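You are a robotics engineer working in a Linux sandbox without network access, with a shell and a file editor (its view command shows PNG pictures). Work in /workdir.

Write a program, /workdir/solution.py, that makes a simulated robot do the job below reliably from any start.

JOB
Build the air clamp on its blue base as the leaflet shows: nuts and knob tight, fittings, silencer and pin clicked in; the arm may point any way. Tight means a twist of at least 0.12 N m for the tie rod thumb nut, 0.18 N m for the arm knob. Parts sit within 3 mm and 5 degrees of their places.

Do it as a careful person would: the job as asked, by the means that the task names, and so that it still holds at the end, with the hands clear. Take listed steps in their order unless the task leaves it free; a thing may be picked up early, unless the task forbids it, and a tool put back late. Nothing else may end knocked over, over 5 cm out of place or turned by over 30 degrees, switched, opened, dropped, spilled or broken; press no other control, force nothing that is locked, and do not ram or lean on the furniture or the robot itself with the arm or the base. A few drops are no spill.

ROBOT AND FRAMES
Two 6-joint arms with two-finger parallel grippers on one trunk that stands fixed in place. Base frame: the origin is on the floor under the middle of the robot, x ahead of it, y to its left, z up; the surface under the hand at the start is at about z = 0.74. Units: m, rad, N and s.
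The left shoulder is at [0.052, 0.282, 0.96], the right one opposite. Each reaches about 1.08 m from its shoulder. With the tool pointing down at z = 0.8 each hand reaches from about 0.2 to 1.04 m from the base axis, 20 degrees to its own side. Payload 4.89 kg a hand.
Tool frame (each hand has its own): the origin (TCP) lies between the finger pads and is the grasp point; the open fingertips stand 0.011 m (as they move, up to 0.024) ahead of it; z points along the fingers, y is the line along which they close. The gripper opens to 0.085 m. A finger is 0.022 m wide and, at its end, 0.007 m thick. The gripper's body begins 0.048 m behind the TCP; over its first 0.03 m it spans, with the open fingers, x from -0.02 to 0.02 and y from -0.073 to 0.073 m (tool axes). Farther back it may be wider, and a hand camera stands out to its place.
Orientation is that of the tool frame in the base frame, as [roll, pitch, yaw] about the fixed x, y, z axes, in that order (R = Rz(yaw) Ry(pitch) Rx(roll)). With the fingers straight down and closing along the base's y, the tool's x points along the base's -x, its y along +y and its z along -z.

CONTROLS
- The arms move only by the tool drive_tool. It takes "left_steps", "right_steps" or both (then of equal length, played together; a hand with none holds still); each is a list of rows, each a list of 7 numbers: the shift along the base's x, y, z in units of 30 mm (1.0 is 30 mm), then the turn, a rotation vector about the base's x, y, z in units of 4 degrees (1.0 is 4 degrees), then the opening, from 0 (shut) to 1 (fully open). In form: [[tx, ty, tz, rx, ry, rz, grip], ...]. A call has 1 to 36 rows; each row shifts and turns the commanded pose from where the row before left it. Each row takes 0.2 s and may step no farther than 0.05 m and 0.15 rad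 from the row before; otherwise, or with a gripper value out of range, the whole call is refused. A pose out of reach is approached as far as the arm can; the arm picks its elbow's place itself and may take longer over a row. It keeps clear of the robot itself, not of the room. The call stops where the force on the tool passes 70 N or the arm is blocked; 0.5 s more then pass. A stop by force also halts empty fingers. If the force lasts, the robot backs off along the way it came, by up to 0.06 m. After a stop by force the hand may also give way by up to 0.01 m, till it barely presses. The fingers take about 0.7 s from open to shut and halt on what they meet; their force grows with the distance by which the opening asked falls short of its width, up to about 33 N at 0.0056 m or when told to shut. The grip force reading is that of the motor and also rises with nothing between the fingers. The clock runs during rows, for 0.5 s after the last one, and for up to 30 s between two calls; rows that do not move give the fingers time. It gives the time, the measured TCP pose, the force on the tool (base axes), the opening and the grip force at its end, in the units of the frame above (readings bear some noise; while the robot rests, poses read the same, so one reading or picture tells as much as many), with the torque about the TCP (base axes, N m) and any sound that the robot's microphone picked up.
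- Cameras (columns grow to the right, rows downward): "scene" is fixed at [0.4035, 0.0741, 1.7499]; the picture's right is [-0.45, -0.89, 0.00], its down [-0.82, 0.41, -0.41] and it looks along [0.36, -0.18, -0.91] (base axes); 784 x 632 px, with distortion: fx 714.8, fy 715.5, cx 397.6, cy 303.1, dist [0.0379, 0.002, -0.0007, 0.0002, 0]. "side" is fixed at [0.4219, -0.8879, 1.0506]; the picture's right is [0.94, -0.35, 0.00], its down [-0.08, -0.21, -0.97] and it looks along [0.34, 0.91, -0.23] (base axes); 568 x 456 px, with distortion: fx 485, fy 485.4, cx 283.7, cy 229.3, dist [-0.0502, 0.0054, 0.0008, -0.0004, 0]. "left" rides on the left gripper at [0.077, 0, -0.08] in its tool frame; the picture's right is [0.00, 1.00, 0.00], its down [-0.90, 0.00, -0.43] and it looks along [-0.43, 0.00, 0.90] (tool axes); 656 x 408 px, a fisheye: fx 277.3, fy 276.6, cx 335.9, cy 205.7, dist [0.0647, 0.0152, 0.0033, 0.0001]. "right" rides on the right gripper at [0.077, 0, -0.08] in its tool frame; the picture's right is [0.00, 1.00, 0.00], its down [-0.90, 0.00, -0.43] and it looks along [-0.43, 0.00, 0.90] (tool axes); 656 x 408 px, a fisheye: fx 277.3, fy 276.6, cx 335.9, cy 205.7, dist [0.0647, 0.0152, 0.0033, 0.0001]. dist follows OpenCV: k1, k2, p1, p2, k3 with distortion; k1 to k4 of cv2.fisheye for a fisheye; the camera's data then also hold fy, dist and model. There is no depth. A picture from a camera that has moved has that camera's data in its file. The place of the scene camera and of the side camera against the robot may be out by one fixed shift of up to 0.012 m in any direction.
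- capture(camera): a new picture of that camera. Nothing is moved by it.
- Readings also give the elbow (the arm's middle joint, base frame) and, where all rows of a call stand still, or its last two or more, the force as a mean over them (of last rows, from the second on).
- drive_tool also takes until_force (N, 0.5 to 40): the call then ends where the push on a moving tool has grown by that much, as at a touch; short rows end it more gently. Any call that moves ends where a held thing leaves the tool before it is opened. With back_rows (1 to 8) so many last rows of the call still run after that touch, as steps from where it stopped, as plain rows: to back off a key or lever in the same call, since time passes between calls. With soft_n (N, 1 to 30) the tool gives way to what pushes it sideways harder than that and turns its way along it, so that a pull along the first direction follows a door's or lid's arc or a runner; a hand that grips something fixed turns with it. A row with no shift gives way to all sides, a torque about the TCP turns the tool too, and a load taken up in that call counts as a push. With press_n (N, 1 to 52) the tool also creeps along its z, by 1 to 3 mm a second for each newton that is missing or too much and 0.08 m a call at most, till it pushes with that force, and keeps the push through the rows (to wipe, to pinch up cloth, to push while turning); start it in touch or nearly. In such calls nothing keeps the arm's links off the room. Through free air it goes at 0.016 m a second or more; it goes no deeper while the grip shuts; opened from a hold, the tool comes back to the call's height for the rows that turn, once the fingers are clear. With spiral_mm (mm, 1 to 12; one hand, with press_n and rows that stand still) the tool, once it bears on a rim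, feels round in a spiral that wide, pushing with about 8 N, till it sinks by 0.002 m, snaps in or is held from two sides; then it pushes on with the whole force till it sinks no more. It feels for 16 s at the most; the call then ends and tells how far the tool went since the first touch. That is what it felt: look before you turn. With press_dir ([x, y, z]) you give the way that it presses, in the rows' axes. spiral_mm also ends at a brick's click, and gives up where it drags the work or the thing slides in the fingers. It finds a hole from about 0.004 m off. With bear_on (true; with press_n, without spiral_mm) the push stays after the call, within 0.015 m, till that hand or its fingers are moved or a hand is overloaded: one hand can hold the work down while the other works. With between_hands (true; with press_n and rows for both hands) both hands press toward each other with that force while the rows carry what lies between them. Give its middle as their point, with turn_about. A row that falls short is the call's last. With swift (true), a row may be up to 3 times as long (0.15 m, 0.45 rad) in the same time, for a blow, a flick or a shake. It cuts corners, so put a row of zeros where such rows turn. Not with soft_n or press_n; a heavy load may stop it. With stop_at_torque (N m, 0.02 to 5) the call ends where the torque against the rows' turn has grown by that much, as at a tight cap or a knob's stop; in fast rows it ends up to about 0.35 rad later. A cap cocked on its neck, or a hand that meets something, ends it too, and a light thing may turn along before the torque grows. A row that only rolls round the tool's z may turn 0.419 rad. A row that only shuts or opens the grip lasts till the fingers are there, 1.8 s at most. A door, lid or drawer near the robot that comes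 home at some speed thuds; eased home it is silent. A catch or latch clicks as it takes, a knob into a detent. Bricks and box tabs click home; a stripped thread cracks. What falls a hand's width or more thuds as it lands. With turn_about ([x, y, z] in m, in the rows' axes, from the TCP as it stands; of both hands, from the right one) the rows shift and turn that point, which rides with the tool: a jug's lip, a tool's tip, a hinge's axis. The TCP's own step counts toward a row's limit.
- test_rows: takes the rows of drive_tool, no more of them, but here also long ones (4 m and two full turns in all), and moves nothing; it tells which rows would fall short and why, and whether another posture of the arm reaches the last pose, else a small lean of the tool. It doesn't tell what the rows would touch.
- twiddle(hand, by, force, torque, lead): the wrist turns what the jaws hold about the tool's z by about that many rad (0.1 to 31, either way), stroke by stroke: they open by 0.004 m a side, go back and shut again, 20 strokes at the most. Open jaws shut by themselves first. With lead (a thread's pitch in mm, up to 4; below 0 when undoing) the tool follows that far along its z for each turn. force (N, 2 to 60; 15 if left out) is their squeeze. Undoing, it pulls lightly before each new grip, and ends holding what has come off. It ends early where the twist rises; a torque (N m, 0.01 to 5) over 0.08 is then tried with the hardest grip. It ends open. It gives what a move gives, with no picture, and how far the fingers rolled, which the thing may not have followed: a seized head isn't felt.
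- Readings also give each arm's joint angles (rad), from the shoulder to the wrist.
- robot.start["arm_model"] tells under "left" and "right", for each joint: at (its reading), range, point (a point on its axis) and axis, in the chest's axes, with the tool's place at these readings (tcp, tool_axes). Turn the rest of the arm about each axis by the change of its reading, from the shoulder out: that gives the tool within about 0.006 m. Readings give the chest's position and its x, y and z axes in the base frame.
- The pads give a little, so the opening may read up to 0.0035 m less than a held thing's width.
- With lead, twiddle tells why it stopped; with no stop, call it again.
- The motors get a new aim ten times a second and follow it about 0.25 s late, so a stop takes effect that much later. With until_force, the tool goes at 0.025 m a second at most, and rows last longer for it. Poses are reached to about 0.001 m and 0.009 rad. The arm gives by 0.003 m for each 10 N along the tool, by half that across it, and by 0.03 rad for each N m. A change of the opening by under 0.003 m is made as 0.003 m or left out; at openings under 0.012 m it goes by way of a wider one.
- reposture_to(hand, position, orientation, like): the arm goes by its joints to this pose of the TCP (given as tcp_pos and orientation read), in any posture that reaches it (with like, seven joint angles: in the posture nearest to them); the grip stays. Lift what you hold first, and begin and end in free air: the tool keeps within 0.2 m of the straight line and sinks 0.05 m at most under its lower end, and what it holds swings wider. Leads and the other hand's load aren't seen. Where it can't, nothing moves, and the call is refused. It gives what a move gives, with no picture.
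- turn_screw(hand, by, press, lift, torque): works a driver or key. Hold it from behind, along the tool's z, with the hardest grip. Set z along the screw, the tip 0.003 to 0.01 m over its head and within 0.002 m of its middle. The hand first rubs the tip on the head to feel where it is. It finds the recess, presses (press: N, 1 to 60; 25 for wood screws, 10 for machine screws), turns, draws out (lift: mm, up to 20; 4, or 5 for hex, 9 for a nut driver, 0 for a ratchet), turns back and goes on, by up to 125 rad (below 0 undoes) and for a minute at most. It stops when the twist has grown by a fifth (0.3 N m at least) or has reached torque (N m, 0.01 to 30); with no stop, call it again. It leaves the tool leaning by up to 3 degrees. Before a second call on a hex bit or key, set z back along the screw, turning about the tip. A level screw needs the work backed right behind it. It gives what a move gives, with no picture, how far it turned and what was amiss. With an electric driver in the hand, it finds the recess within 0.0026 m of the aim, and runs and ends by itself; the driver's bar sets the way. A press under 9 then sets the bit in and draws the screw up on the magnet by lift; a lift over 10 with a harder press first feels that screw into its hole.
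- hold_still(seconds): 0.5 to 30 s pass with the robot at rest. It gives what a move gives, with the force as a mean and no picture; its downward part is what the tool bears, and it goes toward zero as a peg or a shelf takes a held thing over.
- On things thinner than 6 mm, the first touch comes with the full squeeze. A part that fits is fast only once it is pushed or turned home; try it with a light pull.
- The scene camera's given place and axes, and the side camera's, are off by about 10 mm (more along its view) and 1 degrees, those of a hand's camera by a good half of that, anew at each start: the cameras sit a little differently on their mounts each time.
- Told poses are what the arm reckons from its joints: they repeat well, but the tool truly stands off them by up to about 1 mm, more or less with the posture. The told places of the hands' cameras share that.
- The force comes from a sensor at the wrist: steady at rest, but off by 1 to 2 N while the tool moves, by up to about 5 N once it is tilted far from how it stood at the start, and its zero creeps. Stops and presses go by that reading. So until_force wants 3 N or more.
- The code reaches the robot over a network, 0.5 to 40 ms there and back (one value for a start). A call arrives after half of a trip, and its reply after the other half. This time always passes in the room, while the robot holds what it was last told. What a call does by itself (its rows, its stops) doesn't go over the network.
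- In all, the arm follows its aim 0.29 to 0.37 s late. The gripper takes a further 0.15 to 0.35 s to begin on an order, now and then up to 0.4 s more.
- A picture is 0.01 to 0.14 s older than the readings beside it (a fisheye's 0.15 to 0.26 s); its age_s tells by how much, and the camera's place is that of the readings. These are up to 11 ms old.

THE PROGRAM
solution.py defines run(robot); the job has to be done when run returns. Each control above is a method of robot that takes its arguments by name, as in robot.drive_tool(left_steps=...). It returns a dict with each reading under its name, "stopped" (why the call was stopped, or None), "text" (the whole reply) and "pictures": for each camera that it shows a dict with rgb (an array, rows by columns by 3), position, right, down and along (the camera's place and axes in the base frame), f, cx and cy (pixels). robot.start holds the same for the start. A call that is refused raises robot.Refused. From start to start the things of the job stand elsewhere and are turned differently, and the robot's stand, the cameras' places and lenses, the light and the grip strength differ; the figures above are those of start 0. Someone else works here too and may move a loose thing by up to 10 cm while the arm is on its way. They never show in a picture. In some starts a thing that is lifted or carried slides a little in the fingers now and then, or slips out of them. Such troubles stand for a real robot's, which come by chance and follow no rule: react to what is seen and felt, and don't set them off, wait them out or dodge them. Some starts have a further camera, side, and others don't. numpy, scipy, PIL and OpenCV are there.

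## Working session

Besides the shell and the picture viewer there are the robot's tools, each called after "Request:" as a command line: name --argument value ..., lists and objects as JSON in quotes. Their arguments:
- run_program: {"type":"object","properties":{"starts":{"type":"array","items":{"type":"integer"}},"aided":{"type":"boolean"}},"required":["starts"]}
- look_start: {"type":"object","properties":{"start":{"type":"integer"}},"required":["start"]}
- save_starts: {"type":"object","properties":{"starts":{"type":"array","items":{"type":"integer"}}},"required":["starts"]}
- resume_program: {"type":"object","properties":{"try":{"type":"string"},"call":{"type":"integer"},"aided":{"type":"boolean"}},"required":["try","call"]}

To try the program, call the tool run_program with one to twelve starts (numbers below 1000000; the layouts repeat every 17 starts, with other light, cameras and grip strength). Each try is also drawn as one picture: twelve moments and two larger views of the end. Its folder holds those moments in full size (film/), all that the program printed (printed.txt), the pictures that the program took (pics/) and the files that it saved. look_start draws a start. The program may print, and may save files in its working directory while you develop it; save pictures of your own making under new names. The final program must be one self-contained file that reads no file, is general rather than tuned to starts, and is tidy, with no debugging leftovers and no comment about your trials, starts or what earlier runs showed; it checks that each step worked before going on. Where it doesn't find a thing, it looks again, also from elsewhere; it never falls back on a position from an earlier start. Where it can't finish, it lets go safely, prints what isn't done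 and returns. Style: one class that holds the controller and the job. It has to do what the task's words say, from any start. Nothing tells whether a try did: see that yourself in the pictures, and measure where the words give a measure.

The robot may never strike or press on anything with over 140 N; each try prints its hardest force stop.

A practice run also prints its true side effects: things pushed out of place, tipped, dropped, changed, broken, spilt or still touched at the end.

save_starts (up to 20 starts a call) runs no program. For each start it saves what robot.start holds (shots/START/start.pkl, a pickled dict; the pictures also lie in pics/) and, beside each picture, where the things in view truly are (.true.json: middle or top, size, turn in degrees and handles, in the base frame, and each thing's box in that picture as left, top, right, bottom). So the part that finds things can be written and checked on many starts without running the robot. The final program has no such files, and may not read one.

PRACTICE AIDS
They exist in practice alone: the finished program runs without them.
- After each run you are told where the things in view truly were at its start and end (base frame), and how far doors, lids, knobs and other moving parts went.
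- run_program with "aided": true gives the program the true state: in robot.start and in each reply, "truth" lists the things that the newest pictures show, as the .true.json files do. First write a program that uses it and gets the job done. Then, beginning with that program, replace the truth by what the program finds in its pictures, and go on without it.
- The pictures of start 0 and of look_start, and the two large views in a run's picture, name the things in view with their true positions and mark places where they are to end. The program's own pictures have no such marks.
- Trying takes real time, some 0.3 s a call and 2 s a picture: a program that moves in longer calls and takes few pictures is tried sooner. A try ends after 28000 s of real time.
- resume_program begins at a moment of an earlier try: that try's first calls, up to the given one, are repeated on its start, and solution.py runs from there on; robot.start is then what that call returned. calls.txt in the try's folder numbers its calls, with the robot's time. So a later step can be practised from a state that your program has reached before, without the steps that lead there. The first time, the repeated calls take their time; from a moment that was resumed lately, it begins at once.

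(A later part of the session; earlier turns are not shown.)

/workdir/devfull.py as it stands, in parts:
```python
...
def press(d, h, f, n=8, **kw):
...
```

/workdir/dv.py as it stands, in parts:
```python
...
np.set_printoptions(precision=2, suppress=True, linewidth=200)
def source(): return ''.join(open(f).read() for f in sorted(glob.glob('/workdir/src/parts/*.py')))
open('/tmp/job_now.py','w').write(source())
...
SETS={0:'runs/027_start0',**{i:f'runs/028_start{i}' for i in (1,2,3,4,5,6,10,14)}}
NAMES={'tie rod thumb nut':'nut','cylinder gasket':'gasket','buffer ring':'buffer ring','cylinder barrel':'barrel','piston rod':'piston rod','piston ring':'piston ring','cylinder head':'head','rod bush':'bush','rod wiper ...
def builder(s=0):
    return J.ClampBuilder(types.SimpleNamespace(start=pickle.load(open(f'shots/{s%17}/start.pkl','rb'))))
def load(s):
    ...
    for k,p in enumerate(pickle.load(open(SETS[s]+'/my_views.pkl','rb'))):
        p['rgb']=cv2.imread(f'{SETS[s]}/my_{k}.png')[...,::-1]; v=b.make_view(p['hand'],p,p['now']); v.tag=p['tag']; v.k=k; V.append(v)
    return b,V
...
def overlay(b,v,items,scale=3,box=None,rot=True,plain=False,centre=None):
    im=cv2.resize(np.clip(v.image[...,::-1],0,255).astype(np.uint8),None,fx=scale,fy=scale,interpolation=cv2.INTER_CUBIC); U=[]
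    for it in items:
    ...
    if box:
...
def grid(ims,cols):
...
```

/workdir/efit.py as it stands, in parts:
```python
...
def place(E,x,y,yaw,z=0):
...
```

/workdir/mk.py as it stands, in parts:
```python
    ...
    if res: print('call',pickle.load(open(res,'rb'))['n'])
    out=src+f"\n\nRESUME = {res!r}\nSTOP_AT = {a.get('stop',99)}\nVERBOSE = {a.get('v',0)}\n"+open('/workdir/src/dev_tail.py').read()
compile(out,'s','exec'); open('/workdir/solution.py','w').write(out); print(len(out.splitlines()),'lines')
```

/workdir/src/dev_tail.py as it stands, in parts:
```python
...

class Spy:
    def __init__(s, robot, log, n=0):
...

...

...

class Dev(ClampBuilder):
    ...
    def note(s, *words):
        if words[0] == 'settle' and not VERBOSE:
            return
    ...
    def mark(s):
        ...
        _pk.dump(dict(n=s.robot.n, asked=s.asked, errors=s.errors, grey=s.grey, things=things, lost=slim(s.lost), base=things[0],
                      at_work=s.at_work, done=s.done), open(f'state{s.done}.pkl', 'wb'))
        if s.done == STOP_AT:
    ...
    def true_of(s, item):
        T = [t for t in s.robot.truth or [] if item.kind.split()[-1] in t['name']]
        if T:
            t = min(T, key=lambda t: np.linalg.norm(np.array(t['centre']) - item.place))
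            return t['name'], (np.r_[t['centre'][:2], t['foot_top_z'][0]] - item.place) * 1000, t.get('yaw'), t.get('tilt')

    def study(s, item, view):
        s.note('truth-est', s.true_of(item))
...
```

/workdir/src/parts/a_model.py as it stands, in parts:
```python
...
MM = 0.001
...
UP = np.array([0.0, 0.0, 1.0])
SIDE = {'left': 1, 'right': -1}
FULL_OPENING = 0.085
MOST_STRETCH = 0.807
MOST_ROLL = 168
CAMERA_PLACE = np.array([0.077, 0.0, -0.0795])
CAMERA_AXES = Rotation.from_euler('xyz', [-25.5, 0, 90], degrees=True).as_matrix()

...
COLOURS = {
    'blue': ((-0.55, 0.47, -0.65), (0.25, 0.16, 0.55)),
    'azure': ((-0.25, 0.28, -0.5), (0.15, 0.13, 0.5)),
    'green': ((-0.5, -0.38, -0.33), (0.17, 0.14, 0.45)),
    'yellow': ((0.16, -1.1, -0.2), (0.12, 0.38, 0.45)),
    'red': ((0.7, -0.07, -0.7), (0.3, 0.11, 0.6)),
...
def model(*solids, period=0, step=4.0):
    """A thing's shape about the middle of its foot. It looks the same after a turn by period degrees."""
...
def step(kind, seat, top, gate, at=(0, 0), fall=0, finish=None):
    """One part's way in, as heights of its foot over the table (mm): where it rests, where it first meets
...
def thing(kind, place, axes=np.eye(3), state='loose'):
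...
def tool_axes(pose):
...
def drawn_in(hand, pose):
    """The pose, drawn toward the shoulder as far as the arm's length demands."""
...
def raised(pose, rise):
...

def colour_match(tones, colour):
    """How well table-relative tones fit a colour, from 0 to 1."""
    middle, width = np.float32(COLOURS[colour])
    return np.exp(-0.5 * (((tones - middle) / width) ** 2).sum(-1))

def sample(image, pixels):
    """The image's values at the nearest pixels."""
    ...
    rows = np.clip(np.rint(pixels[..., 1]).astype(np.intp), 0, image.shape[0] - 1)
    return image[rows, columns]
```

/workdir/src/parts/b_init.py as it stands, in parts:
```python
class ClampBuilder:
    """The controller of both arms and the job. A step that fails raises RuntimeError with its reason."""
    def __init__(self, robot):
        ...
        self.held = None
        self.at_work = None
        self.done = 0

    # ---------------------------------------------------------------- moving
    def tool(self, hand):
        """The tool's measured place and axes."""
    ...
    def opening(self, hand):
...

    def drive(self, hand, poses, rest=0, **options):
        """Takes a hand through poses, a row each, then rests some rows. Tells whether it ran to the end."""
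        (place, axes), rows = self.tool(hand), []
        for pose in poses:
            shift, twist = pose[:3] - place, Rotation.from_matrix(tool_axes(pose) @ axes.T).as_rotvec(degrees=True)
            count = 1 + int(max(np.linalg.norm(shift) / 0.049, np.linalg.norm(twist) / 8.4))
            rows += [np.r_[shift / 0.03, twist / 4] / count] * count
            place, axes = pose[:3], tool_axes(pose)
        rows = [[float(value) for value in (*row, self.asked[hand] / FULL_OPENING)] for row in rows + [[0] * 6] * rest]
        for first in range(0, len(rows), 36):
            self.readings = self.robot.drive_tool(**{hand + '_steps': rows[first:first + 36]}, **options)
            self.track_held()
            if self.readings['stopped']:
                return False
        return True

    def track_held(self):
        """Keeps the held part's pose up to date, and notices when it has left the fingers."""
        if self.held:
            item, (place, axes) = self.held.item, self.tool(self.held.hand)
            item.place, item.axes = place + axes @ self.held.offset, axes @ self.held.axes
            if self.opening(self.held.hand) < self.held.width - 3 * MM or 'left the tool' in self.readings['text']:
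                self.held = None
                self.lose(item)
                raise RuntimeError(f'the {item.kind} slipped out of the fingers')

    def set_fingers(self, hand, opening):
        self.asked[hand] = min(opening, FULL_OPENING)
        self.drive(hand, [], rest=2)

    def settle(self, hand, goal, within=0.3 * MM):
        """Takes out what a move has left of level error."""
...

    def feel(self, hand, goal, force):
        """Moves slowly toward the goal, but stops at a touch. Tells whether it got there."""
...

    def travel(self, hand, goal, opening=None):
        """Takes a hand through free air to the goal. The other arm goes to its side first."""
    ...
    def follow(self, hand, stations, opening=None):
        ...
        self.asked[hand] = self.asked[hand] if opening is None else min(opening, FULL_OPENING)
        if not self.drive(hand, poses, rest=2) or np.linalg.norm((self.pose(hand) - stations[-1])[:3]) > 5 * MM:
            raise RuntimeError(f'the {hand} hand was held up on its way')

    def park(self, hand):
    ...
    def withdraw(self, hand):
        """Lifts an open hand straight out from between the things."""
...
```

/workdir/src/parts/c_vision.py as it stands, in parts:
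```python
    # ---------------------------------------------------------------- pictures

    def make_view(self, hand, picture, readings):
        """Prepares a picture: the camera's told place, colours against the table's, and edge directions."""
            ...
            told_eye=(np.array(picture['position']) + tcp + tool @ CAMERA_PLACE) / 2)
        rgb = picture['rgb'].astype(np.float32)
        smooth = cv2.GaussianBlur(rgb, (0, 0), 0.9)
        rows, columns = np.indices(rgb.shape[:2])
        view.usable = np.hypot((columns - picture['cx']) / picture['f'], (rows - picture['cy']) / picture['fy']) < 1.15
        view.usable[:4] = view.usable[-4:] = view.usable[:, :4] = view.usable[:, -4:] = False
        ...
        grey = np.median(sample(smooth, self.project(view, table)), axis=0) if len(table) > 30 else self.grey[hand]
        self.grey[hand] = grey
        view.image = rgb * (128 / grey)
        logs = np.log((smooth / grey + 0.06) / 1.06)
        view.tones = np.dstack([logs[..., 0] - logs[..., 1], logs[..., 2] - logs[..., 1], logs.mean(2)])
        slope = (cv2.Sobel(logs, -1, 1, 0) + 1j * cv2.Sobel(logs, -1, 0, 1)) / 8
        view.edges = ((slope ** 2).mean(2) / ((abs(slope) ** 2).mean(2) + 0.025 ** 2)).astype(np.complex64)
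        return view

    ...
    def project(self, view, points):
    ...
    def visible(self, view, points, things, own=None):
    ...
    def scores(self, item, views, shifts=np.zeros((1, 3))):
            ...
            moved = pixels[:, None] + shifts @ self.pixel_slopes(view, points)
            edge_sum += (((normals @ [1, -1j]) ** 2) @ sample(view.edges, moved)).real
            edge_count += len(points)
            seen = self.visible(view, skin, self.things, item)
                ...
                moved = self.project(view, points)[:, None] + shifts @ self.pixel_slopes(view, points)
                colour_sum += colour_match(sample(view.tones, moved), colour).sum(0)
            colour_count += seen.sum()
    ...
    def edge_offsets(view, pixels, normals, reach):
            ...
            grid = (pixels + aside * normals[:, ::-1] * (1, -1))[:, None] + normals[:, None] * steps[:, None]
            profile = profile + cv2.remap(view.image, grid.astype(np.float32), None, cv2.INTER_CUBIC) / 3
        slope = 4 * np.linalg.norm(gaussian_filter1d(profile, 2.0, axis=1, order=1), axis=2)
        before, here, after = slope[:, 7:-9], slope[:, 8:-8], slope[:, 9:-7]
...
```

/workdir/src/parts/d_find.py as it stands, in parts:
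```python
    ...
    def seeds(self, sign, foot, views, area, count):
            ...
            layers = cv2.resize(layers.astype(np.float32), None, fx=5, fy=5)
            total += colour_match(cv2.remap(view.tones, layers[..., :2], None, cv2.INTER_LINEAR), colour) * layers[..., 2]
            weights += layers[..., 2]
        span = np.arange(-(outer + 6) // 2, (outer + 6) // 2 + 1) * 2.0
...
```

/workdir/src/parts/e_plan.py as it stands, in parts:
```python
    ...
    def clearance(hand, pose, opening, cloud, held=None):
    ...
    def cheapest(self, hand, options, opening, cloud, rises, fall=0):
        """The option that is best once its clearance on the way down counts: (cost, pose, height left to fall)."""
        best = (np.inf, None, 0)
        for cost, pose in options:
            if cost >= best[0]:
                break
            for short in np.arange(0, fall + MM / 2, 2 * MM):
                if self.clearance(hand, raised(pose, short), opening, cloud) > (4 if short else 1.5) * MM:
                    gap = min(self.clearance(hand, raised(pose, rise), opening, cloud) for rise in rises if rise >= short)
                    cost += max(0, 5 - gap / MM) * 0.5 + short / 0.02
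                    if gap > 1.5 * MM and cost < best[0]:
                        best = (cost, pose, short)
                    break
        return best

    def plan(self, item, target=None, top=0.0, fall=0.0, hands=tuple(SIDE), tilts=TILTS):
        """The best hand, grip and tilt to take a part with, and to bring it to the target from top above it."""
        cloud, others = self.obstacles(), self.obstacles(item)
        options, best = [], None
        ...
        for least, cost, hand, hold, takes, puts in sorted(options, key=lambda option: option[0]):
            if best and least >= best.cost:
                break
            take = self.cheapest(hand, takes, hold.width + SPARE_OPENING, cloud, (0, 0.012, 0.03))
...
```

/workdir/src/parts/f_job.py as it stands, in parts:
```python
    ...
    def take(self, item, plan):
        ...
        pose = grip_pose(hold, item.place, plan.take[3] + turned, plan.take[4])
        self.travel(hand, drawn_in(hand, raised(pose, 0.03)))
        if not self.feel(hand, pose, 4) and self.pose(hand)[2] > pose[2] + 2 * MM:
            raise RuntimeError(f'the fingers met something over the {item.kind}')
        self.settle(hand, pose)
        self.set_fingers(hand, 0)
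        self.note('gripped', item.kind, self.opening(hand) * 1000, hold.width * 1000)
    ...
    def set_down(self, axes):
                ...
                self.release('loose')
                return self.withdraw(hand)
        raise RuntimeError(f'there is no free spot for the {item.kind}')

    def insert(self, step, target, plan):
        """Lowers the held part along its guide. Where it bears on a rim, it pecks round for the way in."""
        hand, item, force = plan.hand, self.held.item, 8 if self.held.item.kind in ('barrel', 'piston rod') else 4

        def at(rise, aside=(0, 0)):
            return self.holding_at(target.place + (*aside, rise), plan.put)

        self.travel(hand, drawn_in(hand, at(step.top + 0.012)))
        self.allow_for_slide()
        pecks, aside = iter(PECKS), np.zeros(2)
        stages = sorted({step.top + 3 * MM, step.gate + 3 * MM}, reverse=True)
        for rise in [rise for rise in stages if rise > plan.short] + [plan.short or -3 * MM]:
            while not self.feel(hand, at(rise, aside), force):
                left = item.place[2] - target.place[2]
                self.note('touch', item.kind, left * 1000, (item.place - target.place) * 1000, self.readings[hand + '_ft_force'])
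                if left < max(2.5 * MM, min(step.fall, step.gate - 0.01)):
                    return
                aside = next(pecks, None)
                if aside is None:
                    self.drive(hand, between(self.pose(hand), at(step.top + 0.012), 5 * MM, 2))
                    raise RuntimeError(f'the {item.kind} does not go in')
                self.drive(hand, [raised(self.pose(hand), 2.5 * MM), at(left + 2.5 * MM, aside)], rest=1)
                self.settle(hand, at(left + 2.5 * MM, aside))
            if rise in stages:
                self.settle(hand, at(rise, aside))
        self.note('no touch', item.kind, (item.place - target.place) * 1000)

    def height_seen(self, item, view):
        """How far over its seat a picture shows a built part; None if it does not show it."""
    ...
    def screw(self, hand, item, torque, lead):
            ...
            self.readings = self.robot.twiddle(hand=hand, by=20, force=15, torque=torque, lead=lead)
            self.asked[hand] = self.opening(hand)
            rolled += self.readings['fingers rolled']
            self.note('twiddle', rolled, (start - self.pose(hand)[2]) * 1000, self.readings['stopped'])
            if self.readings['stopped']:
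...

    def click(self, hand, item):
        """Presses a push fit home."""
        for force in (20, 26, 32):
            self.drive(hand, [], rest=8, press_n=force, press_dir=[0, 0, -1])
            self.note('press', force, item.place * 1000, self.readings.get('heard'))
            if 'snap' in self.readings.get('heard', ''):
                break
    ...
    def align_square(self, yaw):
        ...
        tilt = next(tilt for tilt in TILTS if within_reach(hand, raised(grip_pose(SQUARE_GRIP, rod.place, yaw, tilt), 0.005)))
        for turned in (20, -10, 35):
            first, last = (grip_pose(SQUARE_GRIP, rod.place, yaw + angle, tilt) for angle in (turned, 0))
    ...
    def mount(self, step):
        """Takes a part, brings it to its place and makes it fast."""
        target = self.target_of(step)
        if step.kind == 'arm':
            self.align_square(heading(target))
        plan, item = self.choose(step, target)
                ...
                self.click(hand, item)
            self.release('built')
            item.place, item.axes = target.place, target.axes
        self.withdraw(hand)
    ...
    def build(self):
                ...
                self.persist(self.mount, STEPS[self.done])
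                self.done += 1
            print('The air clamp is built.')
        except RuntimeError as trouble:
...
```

View /workdir/v/a.png

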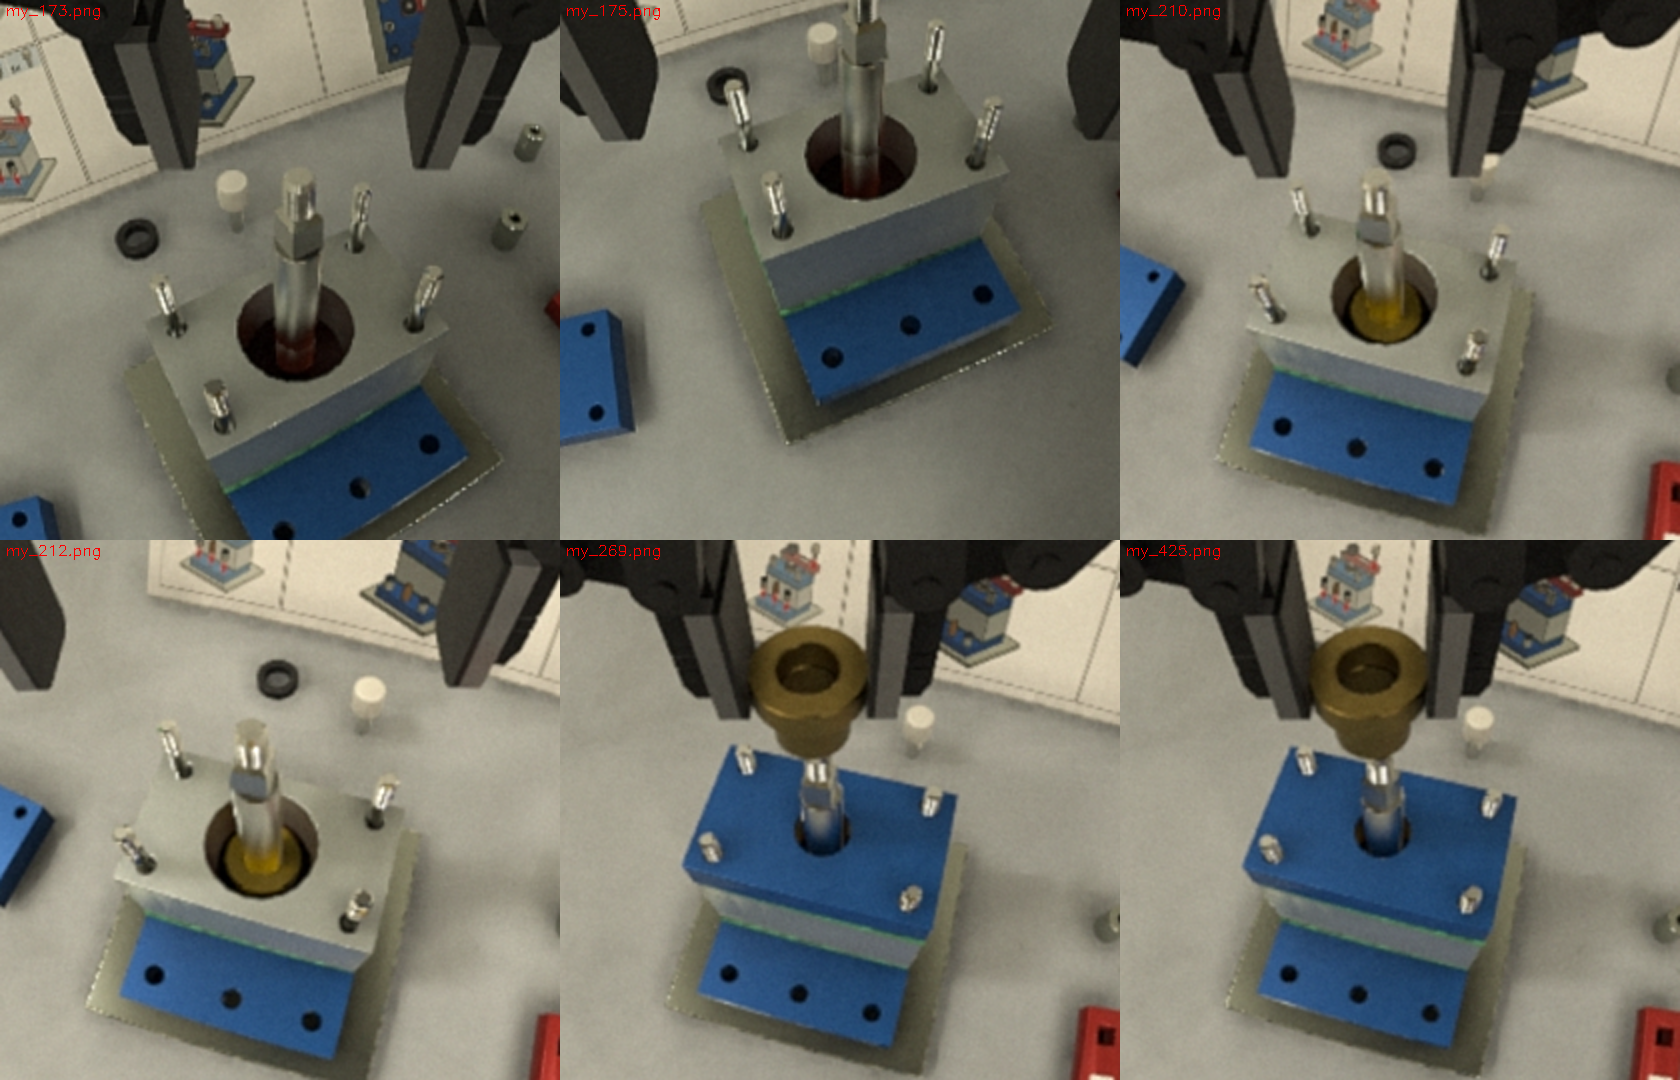

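```bash
cd /workdir; python -c "
import pickle,numpy as np
from scipy.spatial.transform import Rotation as R
np.set_printoptions(precision=2,suppress=True,linewidth=200)
L=pickle.load(open('runs/031_start0/L.pkl','rb'))
c=np.array(L[0][1])*1000; Q=R.from_euler('xyz',L[0][2])
for d,p,o,j in L[1:]:
    c=c+d[:3]*30; Q=R.from_rotvec(d[3:]*4,degrees=True)*Q
    print(c, np.array(p)*1000, np.array(p)*1000-c,(R.from_euler('xyz',o)*Q.inv()).as_rotvec(degrees=True), (np.array(j)*1000).astype(int))
"
```

```text
[ 798.6 -262.1  943.7] [ 798.7 -261.9  943.1] [ 0.1  0.2 -0.6] [0.16 0.09 0.15] [  31  677    0 1168 1843 1569 -492]
[ 798.8 -262.1  943.7] [ 798.6 -261.7  943.2] [-0.2  0.4 -0.5] [0.16 0.09 0.03] [  31  677    0 1168 1843 1569 -492]
[ 799.  -262.1  943.7] [ 798.6 -261.7  943.2] [-0.4  0.4 -0.5] [0.16 0.09 0.03] [  31  677    0 1168 1843 1569 -492]
[ 799.2 -262.1  943.7] [ 799.2 -261.9  943.5] [-0.   0.2 -0.2] [0.16 0.09 0.03] [  31  677    0 1166 1841 1569 -492]
[ 799.4 -262.1  943.7] [ 799.1 -261.9  943.5] [-0.3  0.2 -0.2] [0.16 0.09 0.03] [  31  677    0 1166 1841 1569 -492]
[ 799.6 -262.1  943.7] [ 799.1 -261.9  943.5] [-0.5  0.2 -0.2] [0.16 0.09 0.03] [  31  677    0 1166 1841 1569 -492]
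[ 799.8 -262.1  943.7] [ 799.7 -262.1  943.5] [-0.1  0.  -0.2] [0.16 0.09 0.03] [  31  679    0 1162 1841 1569 -492]
[ 800.  -262.1  943.7] [ 799.7 -262.   943.6] [-0.3  0.1 -0.1] [0.16 0.09 0.03] [  31  679    0 1162 1841 1569 -492]
[ 800.2 -262.1  943.7] [ 799.7 -262.   943.6] [-0.5  0.1 -0.1] [0.16 0.09 0.03] [  31  679    0 1162 1841 1569 -492]
[ 800.4 -262.1  943.7] [ 799.7 -262.   943.6] [-0.7  0.1 -0.1] [0.16 0.09 0.03] [  31  679    0 1162 1841 1569 -492]
[ 800.6 -262.1  943.7] [ 800.8 -262.5  943.5] [ 0.2 -0.4 -0.2] [0.16 0.09 0.03] [  31  681    0 1159 1840 1569 -494]
[ 800.8 -262.1  943.7] [ 800.8 -262.5  943.5] [-0.  -0.4 -0.2] [0.16 0.09 0.03] [  31  681    0 1159 1840 1569 -494]
[ 801.  -262.1  943.7] [ 800.9 -261.4  943.7] [-0.1  0.7 -0. ] [0.16 0.09 0.03] [  31  682    0 1157 1838 1569 -492]
[ 801.2 -262.1  943.7] [ 801.  -261.5  943.8] [-0.2  0.6  0.1] [0.16 0.09 0.03] [  31  682    0 1157 1838 1569 -492]
[ 801.4 -262.1  943.7] [ 801.  -261.5  943.7] [-0.4  0.6 -0. ] [0.16 0.09 0.03] [  31  682    0 1157 1838 1569 -492]
[ 801.2 -262.1  943.7] [ 801.  -261.5  943.7] [-0.2  0.6 -0. ] [0.16 0.09 0.03] [  31  682    0 1157 1838 1569 -492]
[ 801.  -262.1  943.7] [ 801.  -261.5  943.7] [-0.   0.6 -0. ] [0.16 0.09 0.03] [  31  682    0 1157 1838 1569 -492]
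[ 800.8 -262.1  943.7] [ 801.  -261.5  943.7] [ 0.2  0.6 -0. ] [0.16 0.09 0.03] [  31  682    0 1157 1838 1569 -492]
[ 800.6 -262.1  943.7] [ 801.  -261.5  943.7] [ 0.4  0.6 -0. ] [0.16 0.09 0.03] [  31  682    0 1157 1838 1569 -492]
[ 800.4 -262.1  943.7] [ 801.  -261.5  943.7] [ 0.6  0.6 -0. ] [0.16 0.09 0.03] [  31  682    0 1157 1838 1569 -492]
[ 800.2 -262.1  943.7] [ 800.9 -262.5  943.9] [ 0.7 -0.4  0.2] [0.16 0.09 0.03] [  31  681    0 1159 1840 1569 -494]
[ 800.  -262.1  943.7] [ 799.8 -261.9  943.7] [-0.2  0.2 -0. ] [0.16 0.09 0.03] [  31  679    0 1162 1841 1569 -492]
[ 799.8 -262.1  943.7] [ 799.8 -261.9  943.6] [-0.   0.2 -0.1] [0.16 0.09 0.03] [  31  679    0 1162 1841 1569 -492]
[ 799.6 -262.1  943.7] [ 799.8 -261.9  943.6] [ 0.2  0.2 -0.1] [0.16 0.09 0.03] [  31  679    0 1162 1841 1569 -492]
[ 799.4 -262.1  943.7] [ 799.8 -261.9  943.6] [ 0.4  0.2 -0.1] [0.16 0.09 0.03] [  31  679    0 1162 1841 1569 -492]
[ 799.4 -261.9  943.7] [ 799.8 -261.9  943.6] [ 0.4  0.  -0.1] [0.16 0.09 0.03] [  31  679    0 1162 1841 1569 -492]
[ 799.4 -261.7  943.7] [ 799.8 -261.9  943.6] [ 0.4 -0.2 -0.1] [0.16 0.09 0.03] [  31  679    0 1162 1841 1569 -492]
[ 799.4 -261.5  943.7] [ 799.8 -261.9  943.6] [ 0.4 -0.4 -0.1] [0.16 0.09 0.03] [  31  679    0 1162 1841 1569 -492]
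[ 799.4 -261.3  943.7] [ 799.6 -261.1  943.7] [ 0.2  0.2 -0. ] [0.16 0.09 0.03] [  33  679    0 1162 1841 1569 -492]
[ 799.4 -261.1  943.7] [ 799.6 -261.1  943.6] [ 0.2  0.  -0.1] [0.16 0.09 0.03] [  33  679    0 1162 1841 1569 -492]
[ 799.4 -260.9  943.7] [ 799.6 -261.1  943.6] [ 0.2 -0.2 -0.1] [0.16 0.09 0.03] [  33  679    0 1162 1841 1569 -492]
[ 799.4 -260.7  943.7] [ 799.6 -261.1  943.6] [ 0.2 -0.4 -0.1] [0.16 0.09 0.03] [  33  679    0 1162 1841 1569 -492]
[ 799.4 -260.5  943.7] [ 800.  -260.2  943.9] [0.6 0.3 0.2] [0.16 0.09 0.03] [  35  681    0 1161 1840 1569 -490]
[ 799.4 -260.3  943.7] [ 800.  -260.3  944. ] [0.6 0.  0.3] [0.16 0.09 0.03] [  33  681    0 1161 1840 1569 -490]
[ 799.4 -260.1  943.7] [ 800.  -260.3  943.9] [ 0.6 -0.2  0.2] [0.16 0.09 0.03] [  33  681    0 1161 1840 1569 -490]
[ 799.4 -259.9  943.7] [ 799.2 -259.7  943.8] [-0.2  0.2  0.1] [0.16 0.09 0.03] [  35  679    0 1164 1841 1569 -490]
[ 799.4 -259.7  943.7] [ 799.2 -259.7  943.7] [-0.2  0.  -0. ] [0.16 0.09 0.03] [  35  679    0 1164 1841 1569 -490]
[ 799.4 -259.7  943.5] [ 799.2 -259.7  943.8] [-0.2  0.   0.3] [0.16 0.09 0.03] [  35  679    0 1164 1841 1569 -490]
[ 799.4 -259.7  943.3] [ 799.2 -259.7  943.8] [-0.2  0.   0.5] [0.16 0.09 0.03] [  35  679    0 1164 1841 1569 -490]
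[ 799.4 -259.7  943.1] [ 799.  -259.7  942.6] [-0.4  0.  -0.5] [0.16 0.09 0.03] [  35  679    0 1164 1843 1569 -490]
[ 799.4 -259.7  942.9] [ 799.  -259.7  942.7] [-0.4  0.  -0.2] [0.16 0.09 0.03] [  35  679    0 1164 1843 1569 -490]
[ 799.4 -259.7  942.7] [ 799.  -259.7  942.7] [-0.4  0.   0. ] [0.16 0.09 0.03] [  35  679    0 1164 1843 1569 -490]
[ 799.4 -259.7  942.5] [ 799.  -259.7  942.7] [-0.4  0.   0.2] [0.16 0.09 0.03] [  35  679    0 1164 1843 1569 -490]
[ 799.4 -259.7  942.3] [ 799.  -259.7  942.7] [-0.4  0.   0.4] [0.16 0.09 0.03] [  35  679    0 1164 1843 1569 -490]
[ 799.4 -259.7  942.1] [ 799.2 -259.9  941.8] [-0.2 -0.2 -0.3] [0.16 0.09 0.03] [  35  681    0 1166 1845 1569 -490]
[ 799.4 -259.7  941.9] [ 799.2 -259.9  941.9] [-0.2 -0.2  0. ] [0.16 0.09 0.03] [  35  681    0 1166 1845 1569 -490]
[ 799.4 -259.7  941.7] [ 799.2 -259.9  941.9] [-0.2 -0.2  0.2] [0.16 0.09 0.03] [  35  681    0 1166 1845 1569 -490]
[ 799.4 -259.7  941.7] [ 799.2 -259.9  941.9] [-0.2 -0.2  0.2] [ 0.16  0.09 -0.07] [  35  681    0 1166 1845 1569 -490]
[ 799.4 -259.7  941.7] [ 799.2 -259.9  941.9] [-0.2 -0.2  0.2] [ 0.16  0.09 -0.17] [  35  681    0 1166 1845 1569 -490]
[ 799.4 -259.7  941.7] [ 799.2 -259.9  941.9] [-0.2 -0.2  0.2] [ 0.16  0.09 -0.27] [  35  681    0 1166 1845 1569 -490]
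[ 799.4 -259.7  941.7] [ 799.2 -259.9  941.9] [-0.2 -0.2  0.2] [0.16 0.09 0.15] [  35  681    0 1166 1845 1569 -499]
[ 799.4 -259.7  941.7] [ 799.2 -259.9  941.9] [-0.2 -0.2  0.2] [0.16 0.09 0.05] [  35  681    0 1166 1845 1569 -499]
[ 799.4 -259.7  941.7] [ 799.2 -259.9  941.9] [-0.2 -0.2  0.2] [ 0.16  0.09 -0.05] [  35  681    0 1166 1845 1569 -497]
[ 799.4 -259.7  941.7] [ 799.2 -259.8  941.9] [-0.2 -0.1  0.2] [ 0.16  0.09 -0.15] [  35  681    0 1166 1845 1569 -497]
[ 799.4 -259.7  941.7] [ 799.2 -259.9  941.9] [-0.2 -0.2  0.2] [ 0.16  0.09 -0.25] [  35  681    0 1166 1845 1569 -499]
[ 799.4 -259.7  941.7] [ 799.2 -259.8  941.9] [-0.2 -0.1  0.2] [0.16 0.09 0.22] [  35  681    0 1166 1845 1569 -508]
[ 799.4 -259.7  941.7] [ 799.2 -259.8  941.9] [-0.2 -0.1  0.2] [0.16 0.09 0.01] [  35  681    0 1166 1845 1569 -506]
[ 799.4 -259.7  950.7] [ 799.1 -259.6  950.4] [-0.3  0.1 -0.3] [0.16 0.09 0.01] [  35  674    0 1154 1827 1569 -506]
[ 799.4 -259.7  941.7] [ 799.2 -259.5  941.5] [-0.2  0.2 -0.2] [0.16 0.09 0.01] [  35  681    0 1166 1847 1569 -506]
[ 799.4 -259.7  950.7] [ 799.  -259.5  950.3] [-0.4  0.2 -0.4] [0.16 0.09 0.01] [  35  674    0 1154 1826 1569 -506]
[ 799.4 -259.7  941.7] [ 799.2 -259.6  941.5] [-0.2  0.1 -0.2] [0.16 0.09 0.01] [  35  681    0 1166 1845 1569 -506]
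[ 799.4 -259.7  950.7] [ 799.  -259.6  950.7] [-0.4  0.1  0. ] [0.16 0.09 0.01] [  35  674    0 1152 1826 1569 -506]
[ 799.4 -259.7  941.7] [ 799.3 -259.5  941.6] [-0.1  0.2 -0.1] [0.16 0.09 0.01] [  35  681    0 1166 1845 1569 -506]
[ 799.4 -259.7  950.7] [ 799.2 -259.5  950.2] [-0.2  0.2 -0.5] [0.16 0.09 0.01] [  35  674    0 1154 1827 1569 -506]
[ 799.4 -259.7  941.7] [ 799.2 -259.3  941.7] [-0.2  0.4  0. ] [0.16 0.09 0.01] [  35  681    0 1166 1845 1569 -506]
```

```bash
cd /workdir; python - <<'EOF'
def sub(p,*pairs):
    p='/workdir/src/parts/'+p; s=open(p).read()
    for a,b in zip(pairs[::2],pairs[1::2]):
        assert s.count(a)==1,(s.count(a),a)
        s=s.replace(a,b)
    open(p,'w').write(s)
open('/workdir/ed.py','w').write('''def sub(p,*pairs):
    p='/workdir/src/parts/'+p if '/' not in p else p; s=open(p).read()
    for a,b in zip(pairs[::2],pairs[1::2]):
        assert s.count(a)==1,(s.count(a),a)
        s=s.replace(a,b)
    open(p,'w').write(s)
def swap(p,start,end,new):
    p='/workdir/src/parts/'+p if '/' not in p else p; s=open(p).read()
    assert s.count(start)==1,(s.count(start),start)
    i=s.index(start); j=s.index(end,i+len(start)) if end else len(s)
    open(p,'w').write(s[:i]+new+s[j:])
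''')
EOF
python - <<'EOF'
from ed import *
swap('b_init.py','    def drive(self','    def track_held','''    def drive(self, hand, poses, rest=0, **options):
        """Takes a hand through poses, a row each, then rests some rows. Tells whether it ran to the end."""
        aim, rows = self.aims[hand], []
        for pose in poses:
            shift = pose[:3] - self.errors[hand][2] - aim.place
            twist = Rotation.from_matrix(tool_axes(pose) @ aim.axes.T).as_rotvec(degrees=True)
            count = 1 + int(max(np.linalg.norm(shift) / 0.049, np.linalg.norm(twist) / 8.4))
            rows += [np.r_[shift / 0.03, twist / 4] / count] * count
            aim.place, aim.axes = aim.place + shift, tool_axes(pose)
        rows = [[float(value) for value in (*row, self.asked[hand] / FULL_OPENING)] for row in rows + [[0] * 6] * rest]
        for first in range(0, len(rows), 36):
            self.readings = self.robot.drive_tool(**{hand + '_steps': rows[first:first + 36]}, **options)
            if self.readings['stopped']:
                break
        if self.readings['stopped'] or 'press_n' in options:
            self.reckon_aim(hand)
        elif poses:
            self.reckon_aim(hand, aim.landings)
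        self.track_held()
        return not self.readings['stopped']

    def reckon_aim(self, hand, landings=0):
        """Rows count from the commanded pose, which is not told. The arm lands scattered round it, so it is
        reckoned as a running mean over the landings, begun anew after a stop or a push."""
        aim, (place, axes) = self.aims[hand], self.tool(hand)
        shift, twist = place - self.errors[hand][2] - aim.place, Rotation.from_matrix(axes @ aim.axes.T).as_rotvec()
        self.note('aim', landings, shift * 1000, twist * 57.3)
        aim.landings = min(landings + 1, 5) if np.linalg.norm(shift) < 2 * MM and np.linalg.norm(twist) < 0.02 else 1
        aim.place, aim.axes = aim.place + shift / aim.landings, cv2.Rodrigues(twist / aim.landings)[0] @ aim.axes

''')
swap('b_init.py','    def settle(self','    def feel(','')
sub('b_init.py',"""        self.at_work = None
        self.done = 0
""","""        self.placed = None
        self.at_work = None
        self.done = 0
        self.aims = {hand: SimpleNamespace(place=self.tool(hand)[0], axes=self.tool(hand)[1], landings=1)
                     for hand in SIDE}
""",
"""        if not self.drive(hand, poses, rest=2) or np.linalg.norm((self.pose(hand) - stations[-1])[:3]) > 5 * MM:
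            raise RuntimeError(f'the {hand} hand was held up on its way')
""","""        for way in (poses, stations[-1:]):
            if not self.drive(hand, way, rest=2):
                break
            if np.linalg.norm((self.pose(hand) - stations[-1])[:3]) < 3 * MM:
                return
        raise RuntimeError(f'the {hand} hand was held up on its way')
""",
'''    def travel(self''','''    def press(self, hand, force, **options):
        """Pushes straight down with a force, then eases off. Tells whether a snap was heard."""
        free = self.readings[hand + '_ft_force'][2]
        self.drive(hand, [], rest=8, press_n=force, press_dir=[0, 0, -1], **options)
        snapped, push = 'snap' in self.readings.get('heard', ''), self.readings[hand + '_ft_force'][2] - free
        self.note('press', force, options, push, self.readings.get('heard'), self.readings['stopped'], self.readings['text'].split('stops so far')[0][-150:])
        self.aims[hand].place[2] -= max(push, 0) * GIVE
        self.drive(hand, [self.pose(hand)], rest=1)
        return snapped

    def travel(self''')
sub('a_model.py',"MOST_ROLL = 168\n","MOST_ROLL = 168\nGIVE = 0.0003\n")
swap('a_model.py','PECKS = ','TILTS','')
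sub('a_model.py','''def colour_match(tones, colour):
    """How well table-relative tones fit a colour, from 0 to 1."""
    middle, width = np.float32(COLOURS[colour])
''','''def colour_match(tones, colour, shaded=False):
    """How well table-relative tones fit a colour, from 0 to 1. In deep shade it is darker and paler."""
    middle, width = np.float32(COLOURS[colour])
    if shaded:
        middle, width = middle * (0.8, 0.8, 1) - (0, 0, 0.8), width * (1, 1.3, 2)
''')
sub('c_vision.py','''        rgb = picture['rgb'].astype(np.float32)
        smooth = cv2.GaussianBlur(rgb, (0, 0), 0.9)
        rows, columns = np.indices(rgb.shape[:2])
''','''        smooth = cv2.GaussianBlur(picture['rgb'].astype(np.float32), (0, 0), 0.9)
        rows, columns = np.indices(smooth.shape[:2])
''','''        self.grey[hand] = grey
        view.image = rgb * (128 / grey)
''','''        self.grey[hand] = view.grey = grey
''','''logs[..., 2] - logs[..., 1], logs.mean(2)])
''','''logs[..., 2] - logs[..., 1], logs.mean(2)]).astype(np.float16)
''','''        view.edges = ((slope ** 2).mean(2) / ((abs(slope) ** 2).mean(2) + 0.025 ** 2)).astype(np.complex64)
''','''        doubled = (slope ** 2).mean(2) / ((abs(slope) ** 2).mean(2) + 0.025 ** 2)
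        view.edges = np.dstack([doubled.real, doubled.imag]).astype(np.float16)
''','''            edge_sum += (((normals @ [1, -1j]) ** 2) @ sample(view.edges, moved)).real
''','''            doubled = np.c_[normals[:, 0] ** 2 - normals[:, 1] ** 2, 2 * normals[:, 0] * normals[:, 1]]
            edge_sum += np.einsum('nj,nkj->k', doubled, sample(view.edges, moved))
''','''colour_match(sample(view.tones, moved), colour).sum(0)''','''colour_match(sample(view.tones, moved), colour, item.state == 'inside').sum(0)''',
'''cv2.remap(view.image, grid.astype(np.float32), None, cv2.INTER_CUBIC) / 3
''','''cv2.remap(view.lens['rgb'], grid.astype(np.float32), None, cv2.INTER_CUBIC) / 3
''','''gaussian_filter1d(profile, 2.0, axis=1, order=1)''','''gaussian_filter1d(profile * 128 / view.grey, 2.0, axis=1, order=1)''')
sub('a_model.py','''    return image[rows, columns]
''','''    return image.reshape(-1, *image.shape[2:]).take(rows * image.shape[1] + columns, axis=0)
''')
sub('d_find.py','''            total += colour_match(cv2.remap(view.tones, layers[..., :2], None, cv2.INTER_LINEAR), colour) * layers[..., 2]
''','''            total += colour_match(sample(view.tones, layers), colour) * layers[..., 2]
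''')
# planner
sub('e_plan.py','''        best = (np.inf, None, 0)
        for cost, pose in options:
            if cost >= best[0]:
                break
            for short in np.arange(0, fall + MM / 2, 2 * MM):
                if self.clearance(hand, raised(pose, short), opening, cloud) > (4 if short else 1.5) * MM:
                    gap = min(self.clearance(hand, raised(pose, rise), opening, cloud) for rise in rises if rise >= short)
                    cost += max(0, 5 - gap / MM) * 0.5 + short / 0.02
                    if gap > 1.5 * MM and cost < best[0]:
                        best = (cost, pose, short)
                    break
        return best
''','''        best = (np.inf, None, 0)
        for cost, pose in options:
            if cost + 0.1 + 20 * best[2] >= best[0]:
                break
            short = 0
            while short <= fall:
                lack = (4 if short else 1.5) * MM - self.clearance(hand, raised(pose, short), opening, cloud)
                if lack <= 0:
                    gap = min(self.clearance(hand, raised(pose, rise), opening, cloud) for rise in rises if rise >= short)
                    cost += max(0, 5 - gap / MM) * 0.5 + 25 * short
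                    if gap > 1.5 * MM and cost < best[0]:
                        best = (cost, pose, short)
                    break
                short += lack + MM
        return best
''','''            if best and least >= best.cost:
''','''            if best and least + 0.2 + 20 * best.short >= best.cost:
''')
# job
sub('f_job.py','''        self.travel(hand, drawn_in(hand, raised(pose, 0.03)))
        if not self.feel(hand, pose, 4) and self.pose(hand)[2] > pose[2] + 2 * MM:
            raise RuntimeError(f'the fingers met something over the {item.kind}')
        self.settle(hand, pose)
''','''        self.travel(hand, drawn_in(hand, raised(pose, 0.03)))
        if not self.feel(hand, pose, 4) and self.pose(hand)[2] > pose[2] + 2 * MM:
            raise RuntimeError(f'the fingers met something over the {item.kind}')
''')
swap('f_job.py','    def insert(self','    def height_seen','''    def insert(self, step, target, plan):
        """Lowers the held part along its guide. Where it bears on a rim, it feels round for the way in."""
        hand, item, force = plan.hand, self.held.item, 8 if self.held.item.kind in ('barrel', 'piston rod') else 4
        self.travel(hand, drawn_in(hand, self.holding_at(target.place + (step.top + 0.012) * UP, plan.put)))
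        self.allow_for_slide()
        for attempt in range(3):
            self.drive(hand, [self.holding_at(target.place + (step.top + 5 * MM) * UP, plan.put)])
            goal = self.holding_at(target.place + (plan.short or -3 * MM) * UP, plan.put)
            for width in (2, 4, 0):
                self.feel(hand, goal, force)
                left = item.place[2] - target.place[2]
                self.note('touch', item.kind, (item.place - target.place) * 1000, self.readings[hand + '_ft_force'], plan.short * 1000)
                if left < max(2.5 * MM, step.fall + 1.5 * MM):
                    return
                if width:
                    self.press(hand, force, spiral_mm=width)
                    self.note('spiral', item.kind, (item.place - target.place) * 1000, self.readings[hand + '_ft_force'])
                    goal[:2] = self.pose(hand)[:2]
                    if item.place[2] - target.place[2] < max(2.5 * MM, step.fall + 1.5 * MM):
                        return
            self.feel(hand, raised(self.pose(hand), step.top + 0.01 - left), 12)
            self.allow_for_slide()
        raise RuntimeError(f'the {item.kind} does not go in')

''')
swap('f_job.py','    def click(self','    # -------','''    def click(self, hand, item):
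        """Presses a push fit home."""
        if not any(self.press(hand, force) for force in (20, 26, 32)):
            self.note('NO CLICK', item.kind)

''')
sub('f_job.py',"for turned in (20, -10, 35):","for turned in (0, 40, -35):",
'''            self.asked[hand] = self.opening(hand)
''','''            self.asked[hand] = self.opening(hand)
            self.reckon_aim(hand)
''','''            self.release('built')
''','''            self.release('inside' if step.kind.endswith('ring') and self.of_kind('barrel', 'built') else 'built')
''','''        self.withdraw(hand)
        if step.kind == 'knob':
''','''        self.placed = item
        self.withdraw(hand)
        if step.kind == 'knob':
''','''        target = self.target_of(step)
        if step.kind == 'arm':
            self.align''','''        if self.placed:
            return self.check_seated(self.at_work, self.placed)
        target = self.target_of(step)
        if step.kind == 'arm':
            self.align''','''                self.done += 1
''','''                self.done, self.placed = self.done + 1, None
''')
sub('/workdir/src/dev_tail.py',"words[0] == 'settle'","words[0] == 'aim'","at_work=s.at_work,","at_work=s.at_work, aims=s.aims,",
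'''    def study(s''','''    def lose(s, item):
        s.robot.capture(camera='scene')
        s.note('LOST', item.kind, item.place, [(t['centre'], t.get('yaw'), t.get('tilt')) for t in s.robot.truth or [] if t['name'] == NAMES.get(item.kind)])
        super().lose(item)

    def study(s''','''        T = [t for t in s.robot.truth or [] if item.kind.split()[-1] in t['name']]
''','''        T = [t for t in s.robot.truth or [] if t['name'] == NAMES.get(item.kind)]
''',"return t['name'], (np.r_","return (np.r_",'''class Spy:''','''NAMES = {'nut': 'tie rod thumb nut', 'gasket': 'cylinder gasket', 'buffer ring': 'buffer ring', 'barrel': 'cylinder barrel', 'piston rod': 'piston rod', 'piston ring': 'piston ring',
         'head': 'cylinder head', 'bush': 'rod bush', 'wiper': 'rod wiper', 'arm': 'clamp arm', 'knob': 'arm knob', 'pin': 'pressure pin', 'fitting': 'air fitting', 'silencer': 'silencer'}


class Spy:''')
sub('/workdir/dv.py',"np.clip(v.image[...,::-1],0,255)","np.clip((v.lens['rgb']*128./v.grey)[...,::-1],0,255)",
"def builder(s=0):\n    return J.ClampBuilder(","J.ClampBuilder.note=lambda s,*w: VERB and print(*w)\nVERB=[]\ndef shot(run,n,b=None):\n    d=glob.glob(f'/workdir/runs/{run}*')[0]; p=pickle.load(open(f'{d}/my_{n}.pkl','rb')); b=b or builder(0); b.errors=p['errors']; b.grey=p['grey']\n    b.things=[J.thing(*t) for t in p['things']]; b.base=b.things[0] if b.things else None; p['picture']['rgb']=np.ascontiguousarray(cv2.imread(f'{d}/my_{n}.png')[...,::-1])\n    v=b.make_view(p['hand'],p['picture'],p['readings']); v.rec=p; return b,v\ndef builder(s=0):\n    return J.ClampBuilder(",
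"p['rgb']=cv2.imread(f'{SETS[s]}/my_{k}.png')[...,::-1];","p['rgb']=np.ascontiguousarray(cv2.imread(f'{SETS[s]}/my_{k}.png')[...,::-1]);")
EOF
cat > w1.py <<'EOF'
from dv import *
VERB.append(1)
for n,kind in ((173,'piston ring'),(175,'piston ring'),(177,'piston ring'),(179,'piston ring'),(210,'buffer ring'),(212,'buffer ring'),(214,'buffer ring'),(216,'buffer ring')):
    b,v=shot('029',n); it=b.of_kind(kind,'built')[-1] if kind=='piston ring' else max(b.of_kind(kind,'built'),key=lambda t:t.place[2]); it.state='inside'
    sk=it.model.skin+it.place; s=b.visible(v,sk,b.things,it); t=J.sample(v.tones,b.project(v,sk[s])).astype(float)
    print(n,b.scores(it,[v]),s.sum(),np.median(t,0),t.std(0)); b.height_seen(it,v)
EOF
python w1.py; grep -o '"name": "[a-z ]*"' -h runs/0[12]*/pics/*.json shots/*/pics/*.true.json 2>/dev/null | sort | uniq -c; grep -h "silen" runs/020*/printed.txt | cut -c1-300 | head -3; time OMP_NUM_THREADS=1 python u9.py "[0,1,5]"
```

```text
173 (array([0.763]), array([0.583]), 12) 29 [ 0.454 -0.146 -2.178] [0.148 0.057 0.32 ]
seated piston ring 1.0000000000000009 2.48
175 (array([0.769]), array([0.458]), 10) 16 [ 0.468 -0.157 -2.329] [0.188 0.071 0.228]
seated piston ring 28.000000000000025 0.99
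177 (array([0.899]), array([0.586]), 11) 23 [ 0.493 -0.099 -2.336] [0.17  0.056 0.318]
seated piston ring 1.0000000000000009 0.0
179 (array([0.84]), array([0.59]), 11) 25 [ 0.477 -0.122 -2.012] [0.161 0.04  0.345]
seated piston ring 0.0 2.56
210 (array([0.826]), array([0.783]), 32) 38 [ 0.177 -0.89  -1.233] [0.015 0.167 0.283]
seated buffer ring -1.0000000000000009 2.81
212 (array([0.907]), array([0.759]), 33) 45 [ 0.167 -0.763 -1.375] [0.028 0.173 0.333]
seated buffer ring 1.0000000000000009 3.17
214 (array([0.929]), array([0.719]), 33) 42 [ 0.174 -0.93  -1.211] [0.046 0.242 0.291]
seated buffer ring 1.0000000000000009 3.11
216 (array([0.865]), array([0.754]), 33) 43 [ 0.155 -0.589 -1.043] [0.02  0.155 0.316]
seated buffer ring -1.0000000000000009 3.02
     68 "name": "arm knob"
    136 "name": "buffer ring"
     68 "name": "clamp arm"
     68 "name": "cylinder barrel"
    136 "name": "cylinder gasket"
     68 "name": "cylinder head"
     68 "name": "piston ring"
     68 "name": "piston rod"
     68 "name": "rod bush"
     68 "name": "rod wiper"
    272 "name": "tie rod thumb nut"
0 -0.06 buff:r0/30>75 gask:l18/-90>-90v43 barr:l18/2>-90v11 pist:r7/45>15 pist:l14/0>-30v46 buff:r3/30>15v39 gask:l30/-92>-90v18 head:l26/-98>-90v9 bush:r3/0>15 wipe:r30/60>15 c4 nut:r0/0>30 nut:r0/0>-30 nut:r3/0>30 nut:r0/15>-30 arm:r0/1>-80 knob:r0/-15>15 sile:r18/-15>0 fitt:r14/0>0 fitt:r14/0>15 pin:r-16/-150>-90 32
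1 0.04 buff:l0/0>-75 gask:l0/90>-90v4 barr:l10/0>0 pist:l5/0>-15 pist:l5/0>-15v47 buff:l5/0>-15v38 gask:l-28/90>90v19 head:l26/53>-90v9 bush:r10/15>30 wipe:l5/-30>-15 nut:l0/-30>30 nut:l5/-30>-30 nut:r14/0>30 c8 nut:r7/0>15 c5 arm:l5/24>-100 knob:l0/-30>-15 sile:l18/-45>0 fitt:l14/-30>-15 fitt:l14/-30>0 pin:r5/-15>30 28
5 -0.16 buff:r0/45>75 gask:r18/90>90v43 barr:l-28/-171>-180 c6 pist:r0/30>15 pist:l26/0>-30v42 buff:r26/0>15v33 gask:l42/-90>-90 c5 head:r26/82>90v9 bush:r0/-30>15 wipe:r0/0>15 nut:r0/-15>30 nut:r0/0>-30 nut:r0/-15>30 nut:r18/30>15 c9 arm:r0/58>-80 knob:r0/15>15 sile:r18/-15>0 fitt:r14/-15>0 fitt:r14/-15>0 pin:r0/-15>15 27
real	1m28.332s
user	1m19.123s
sys	0m9.061s
```

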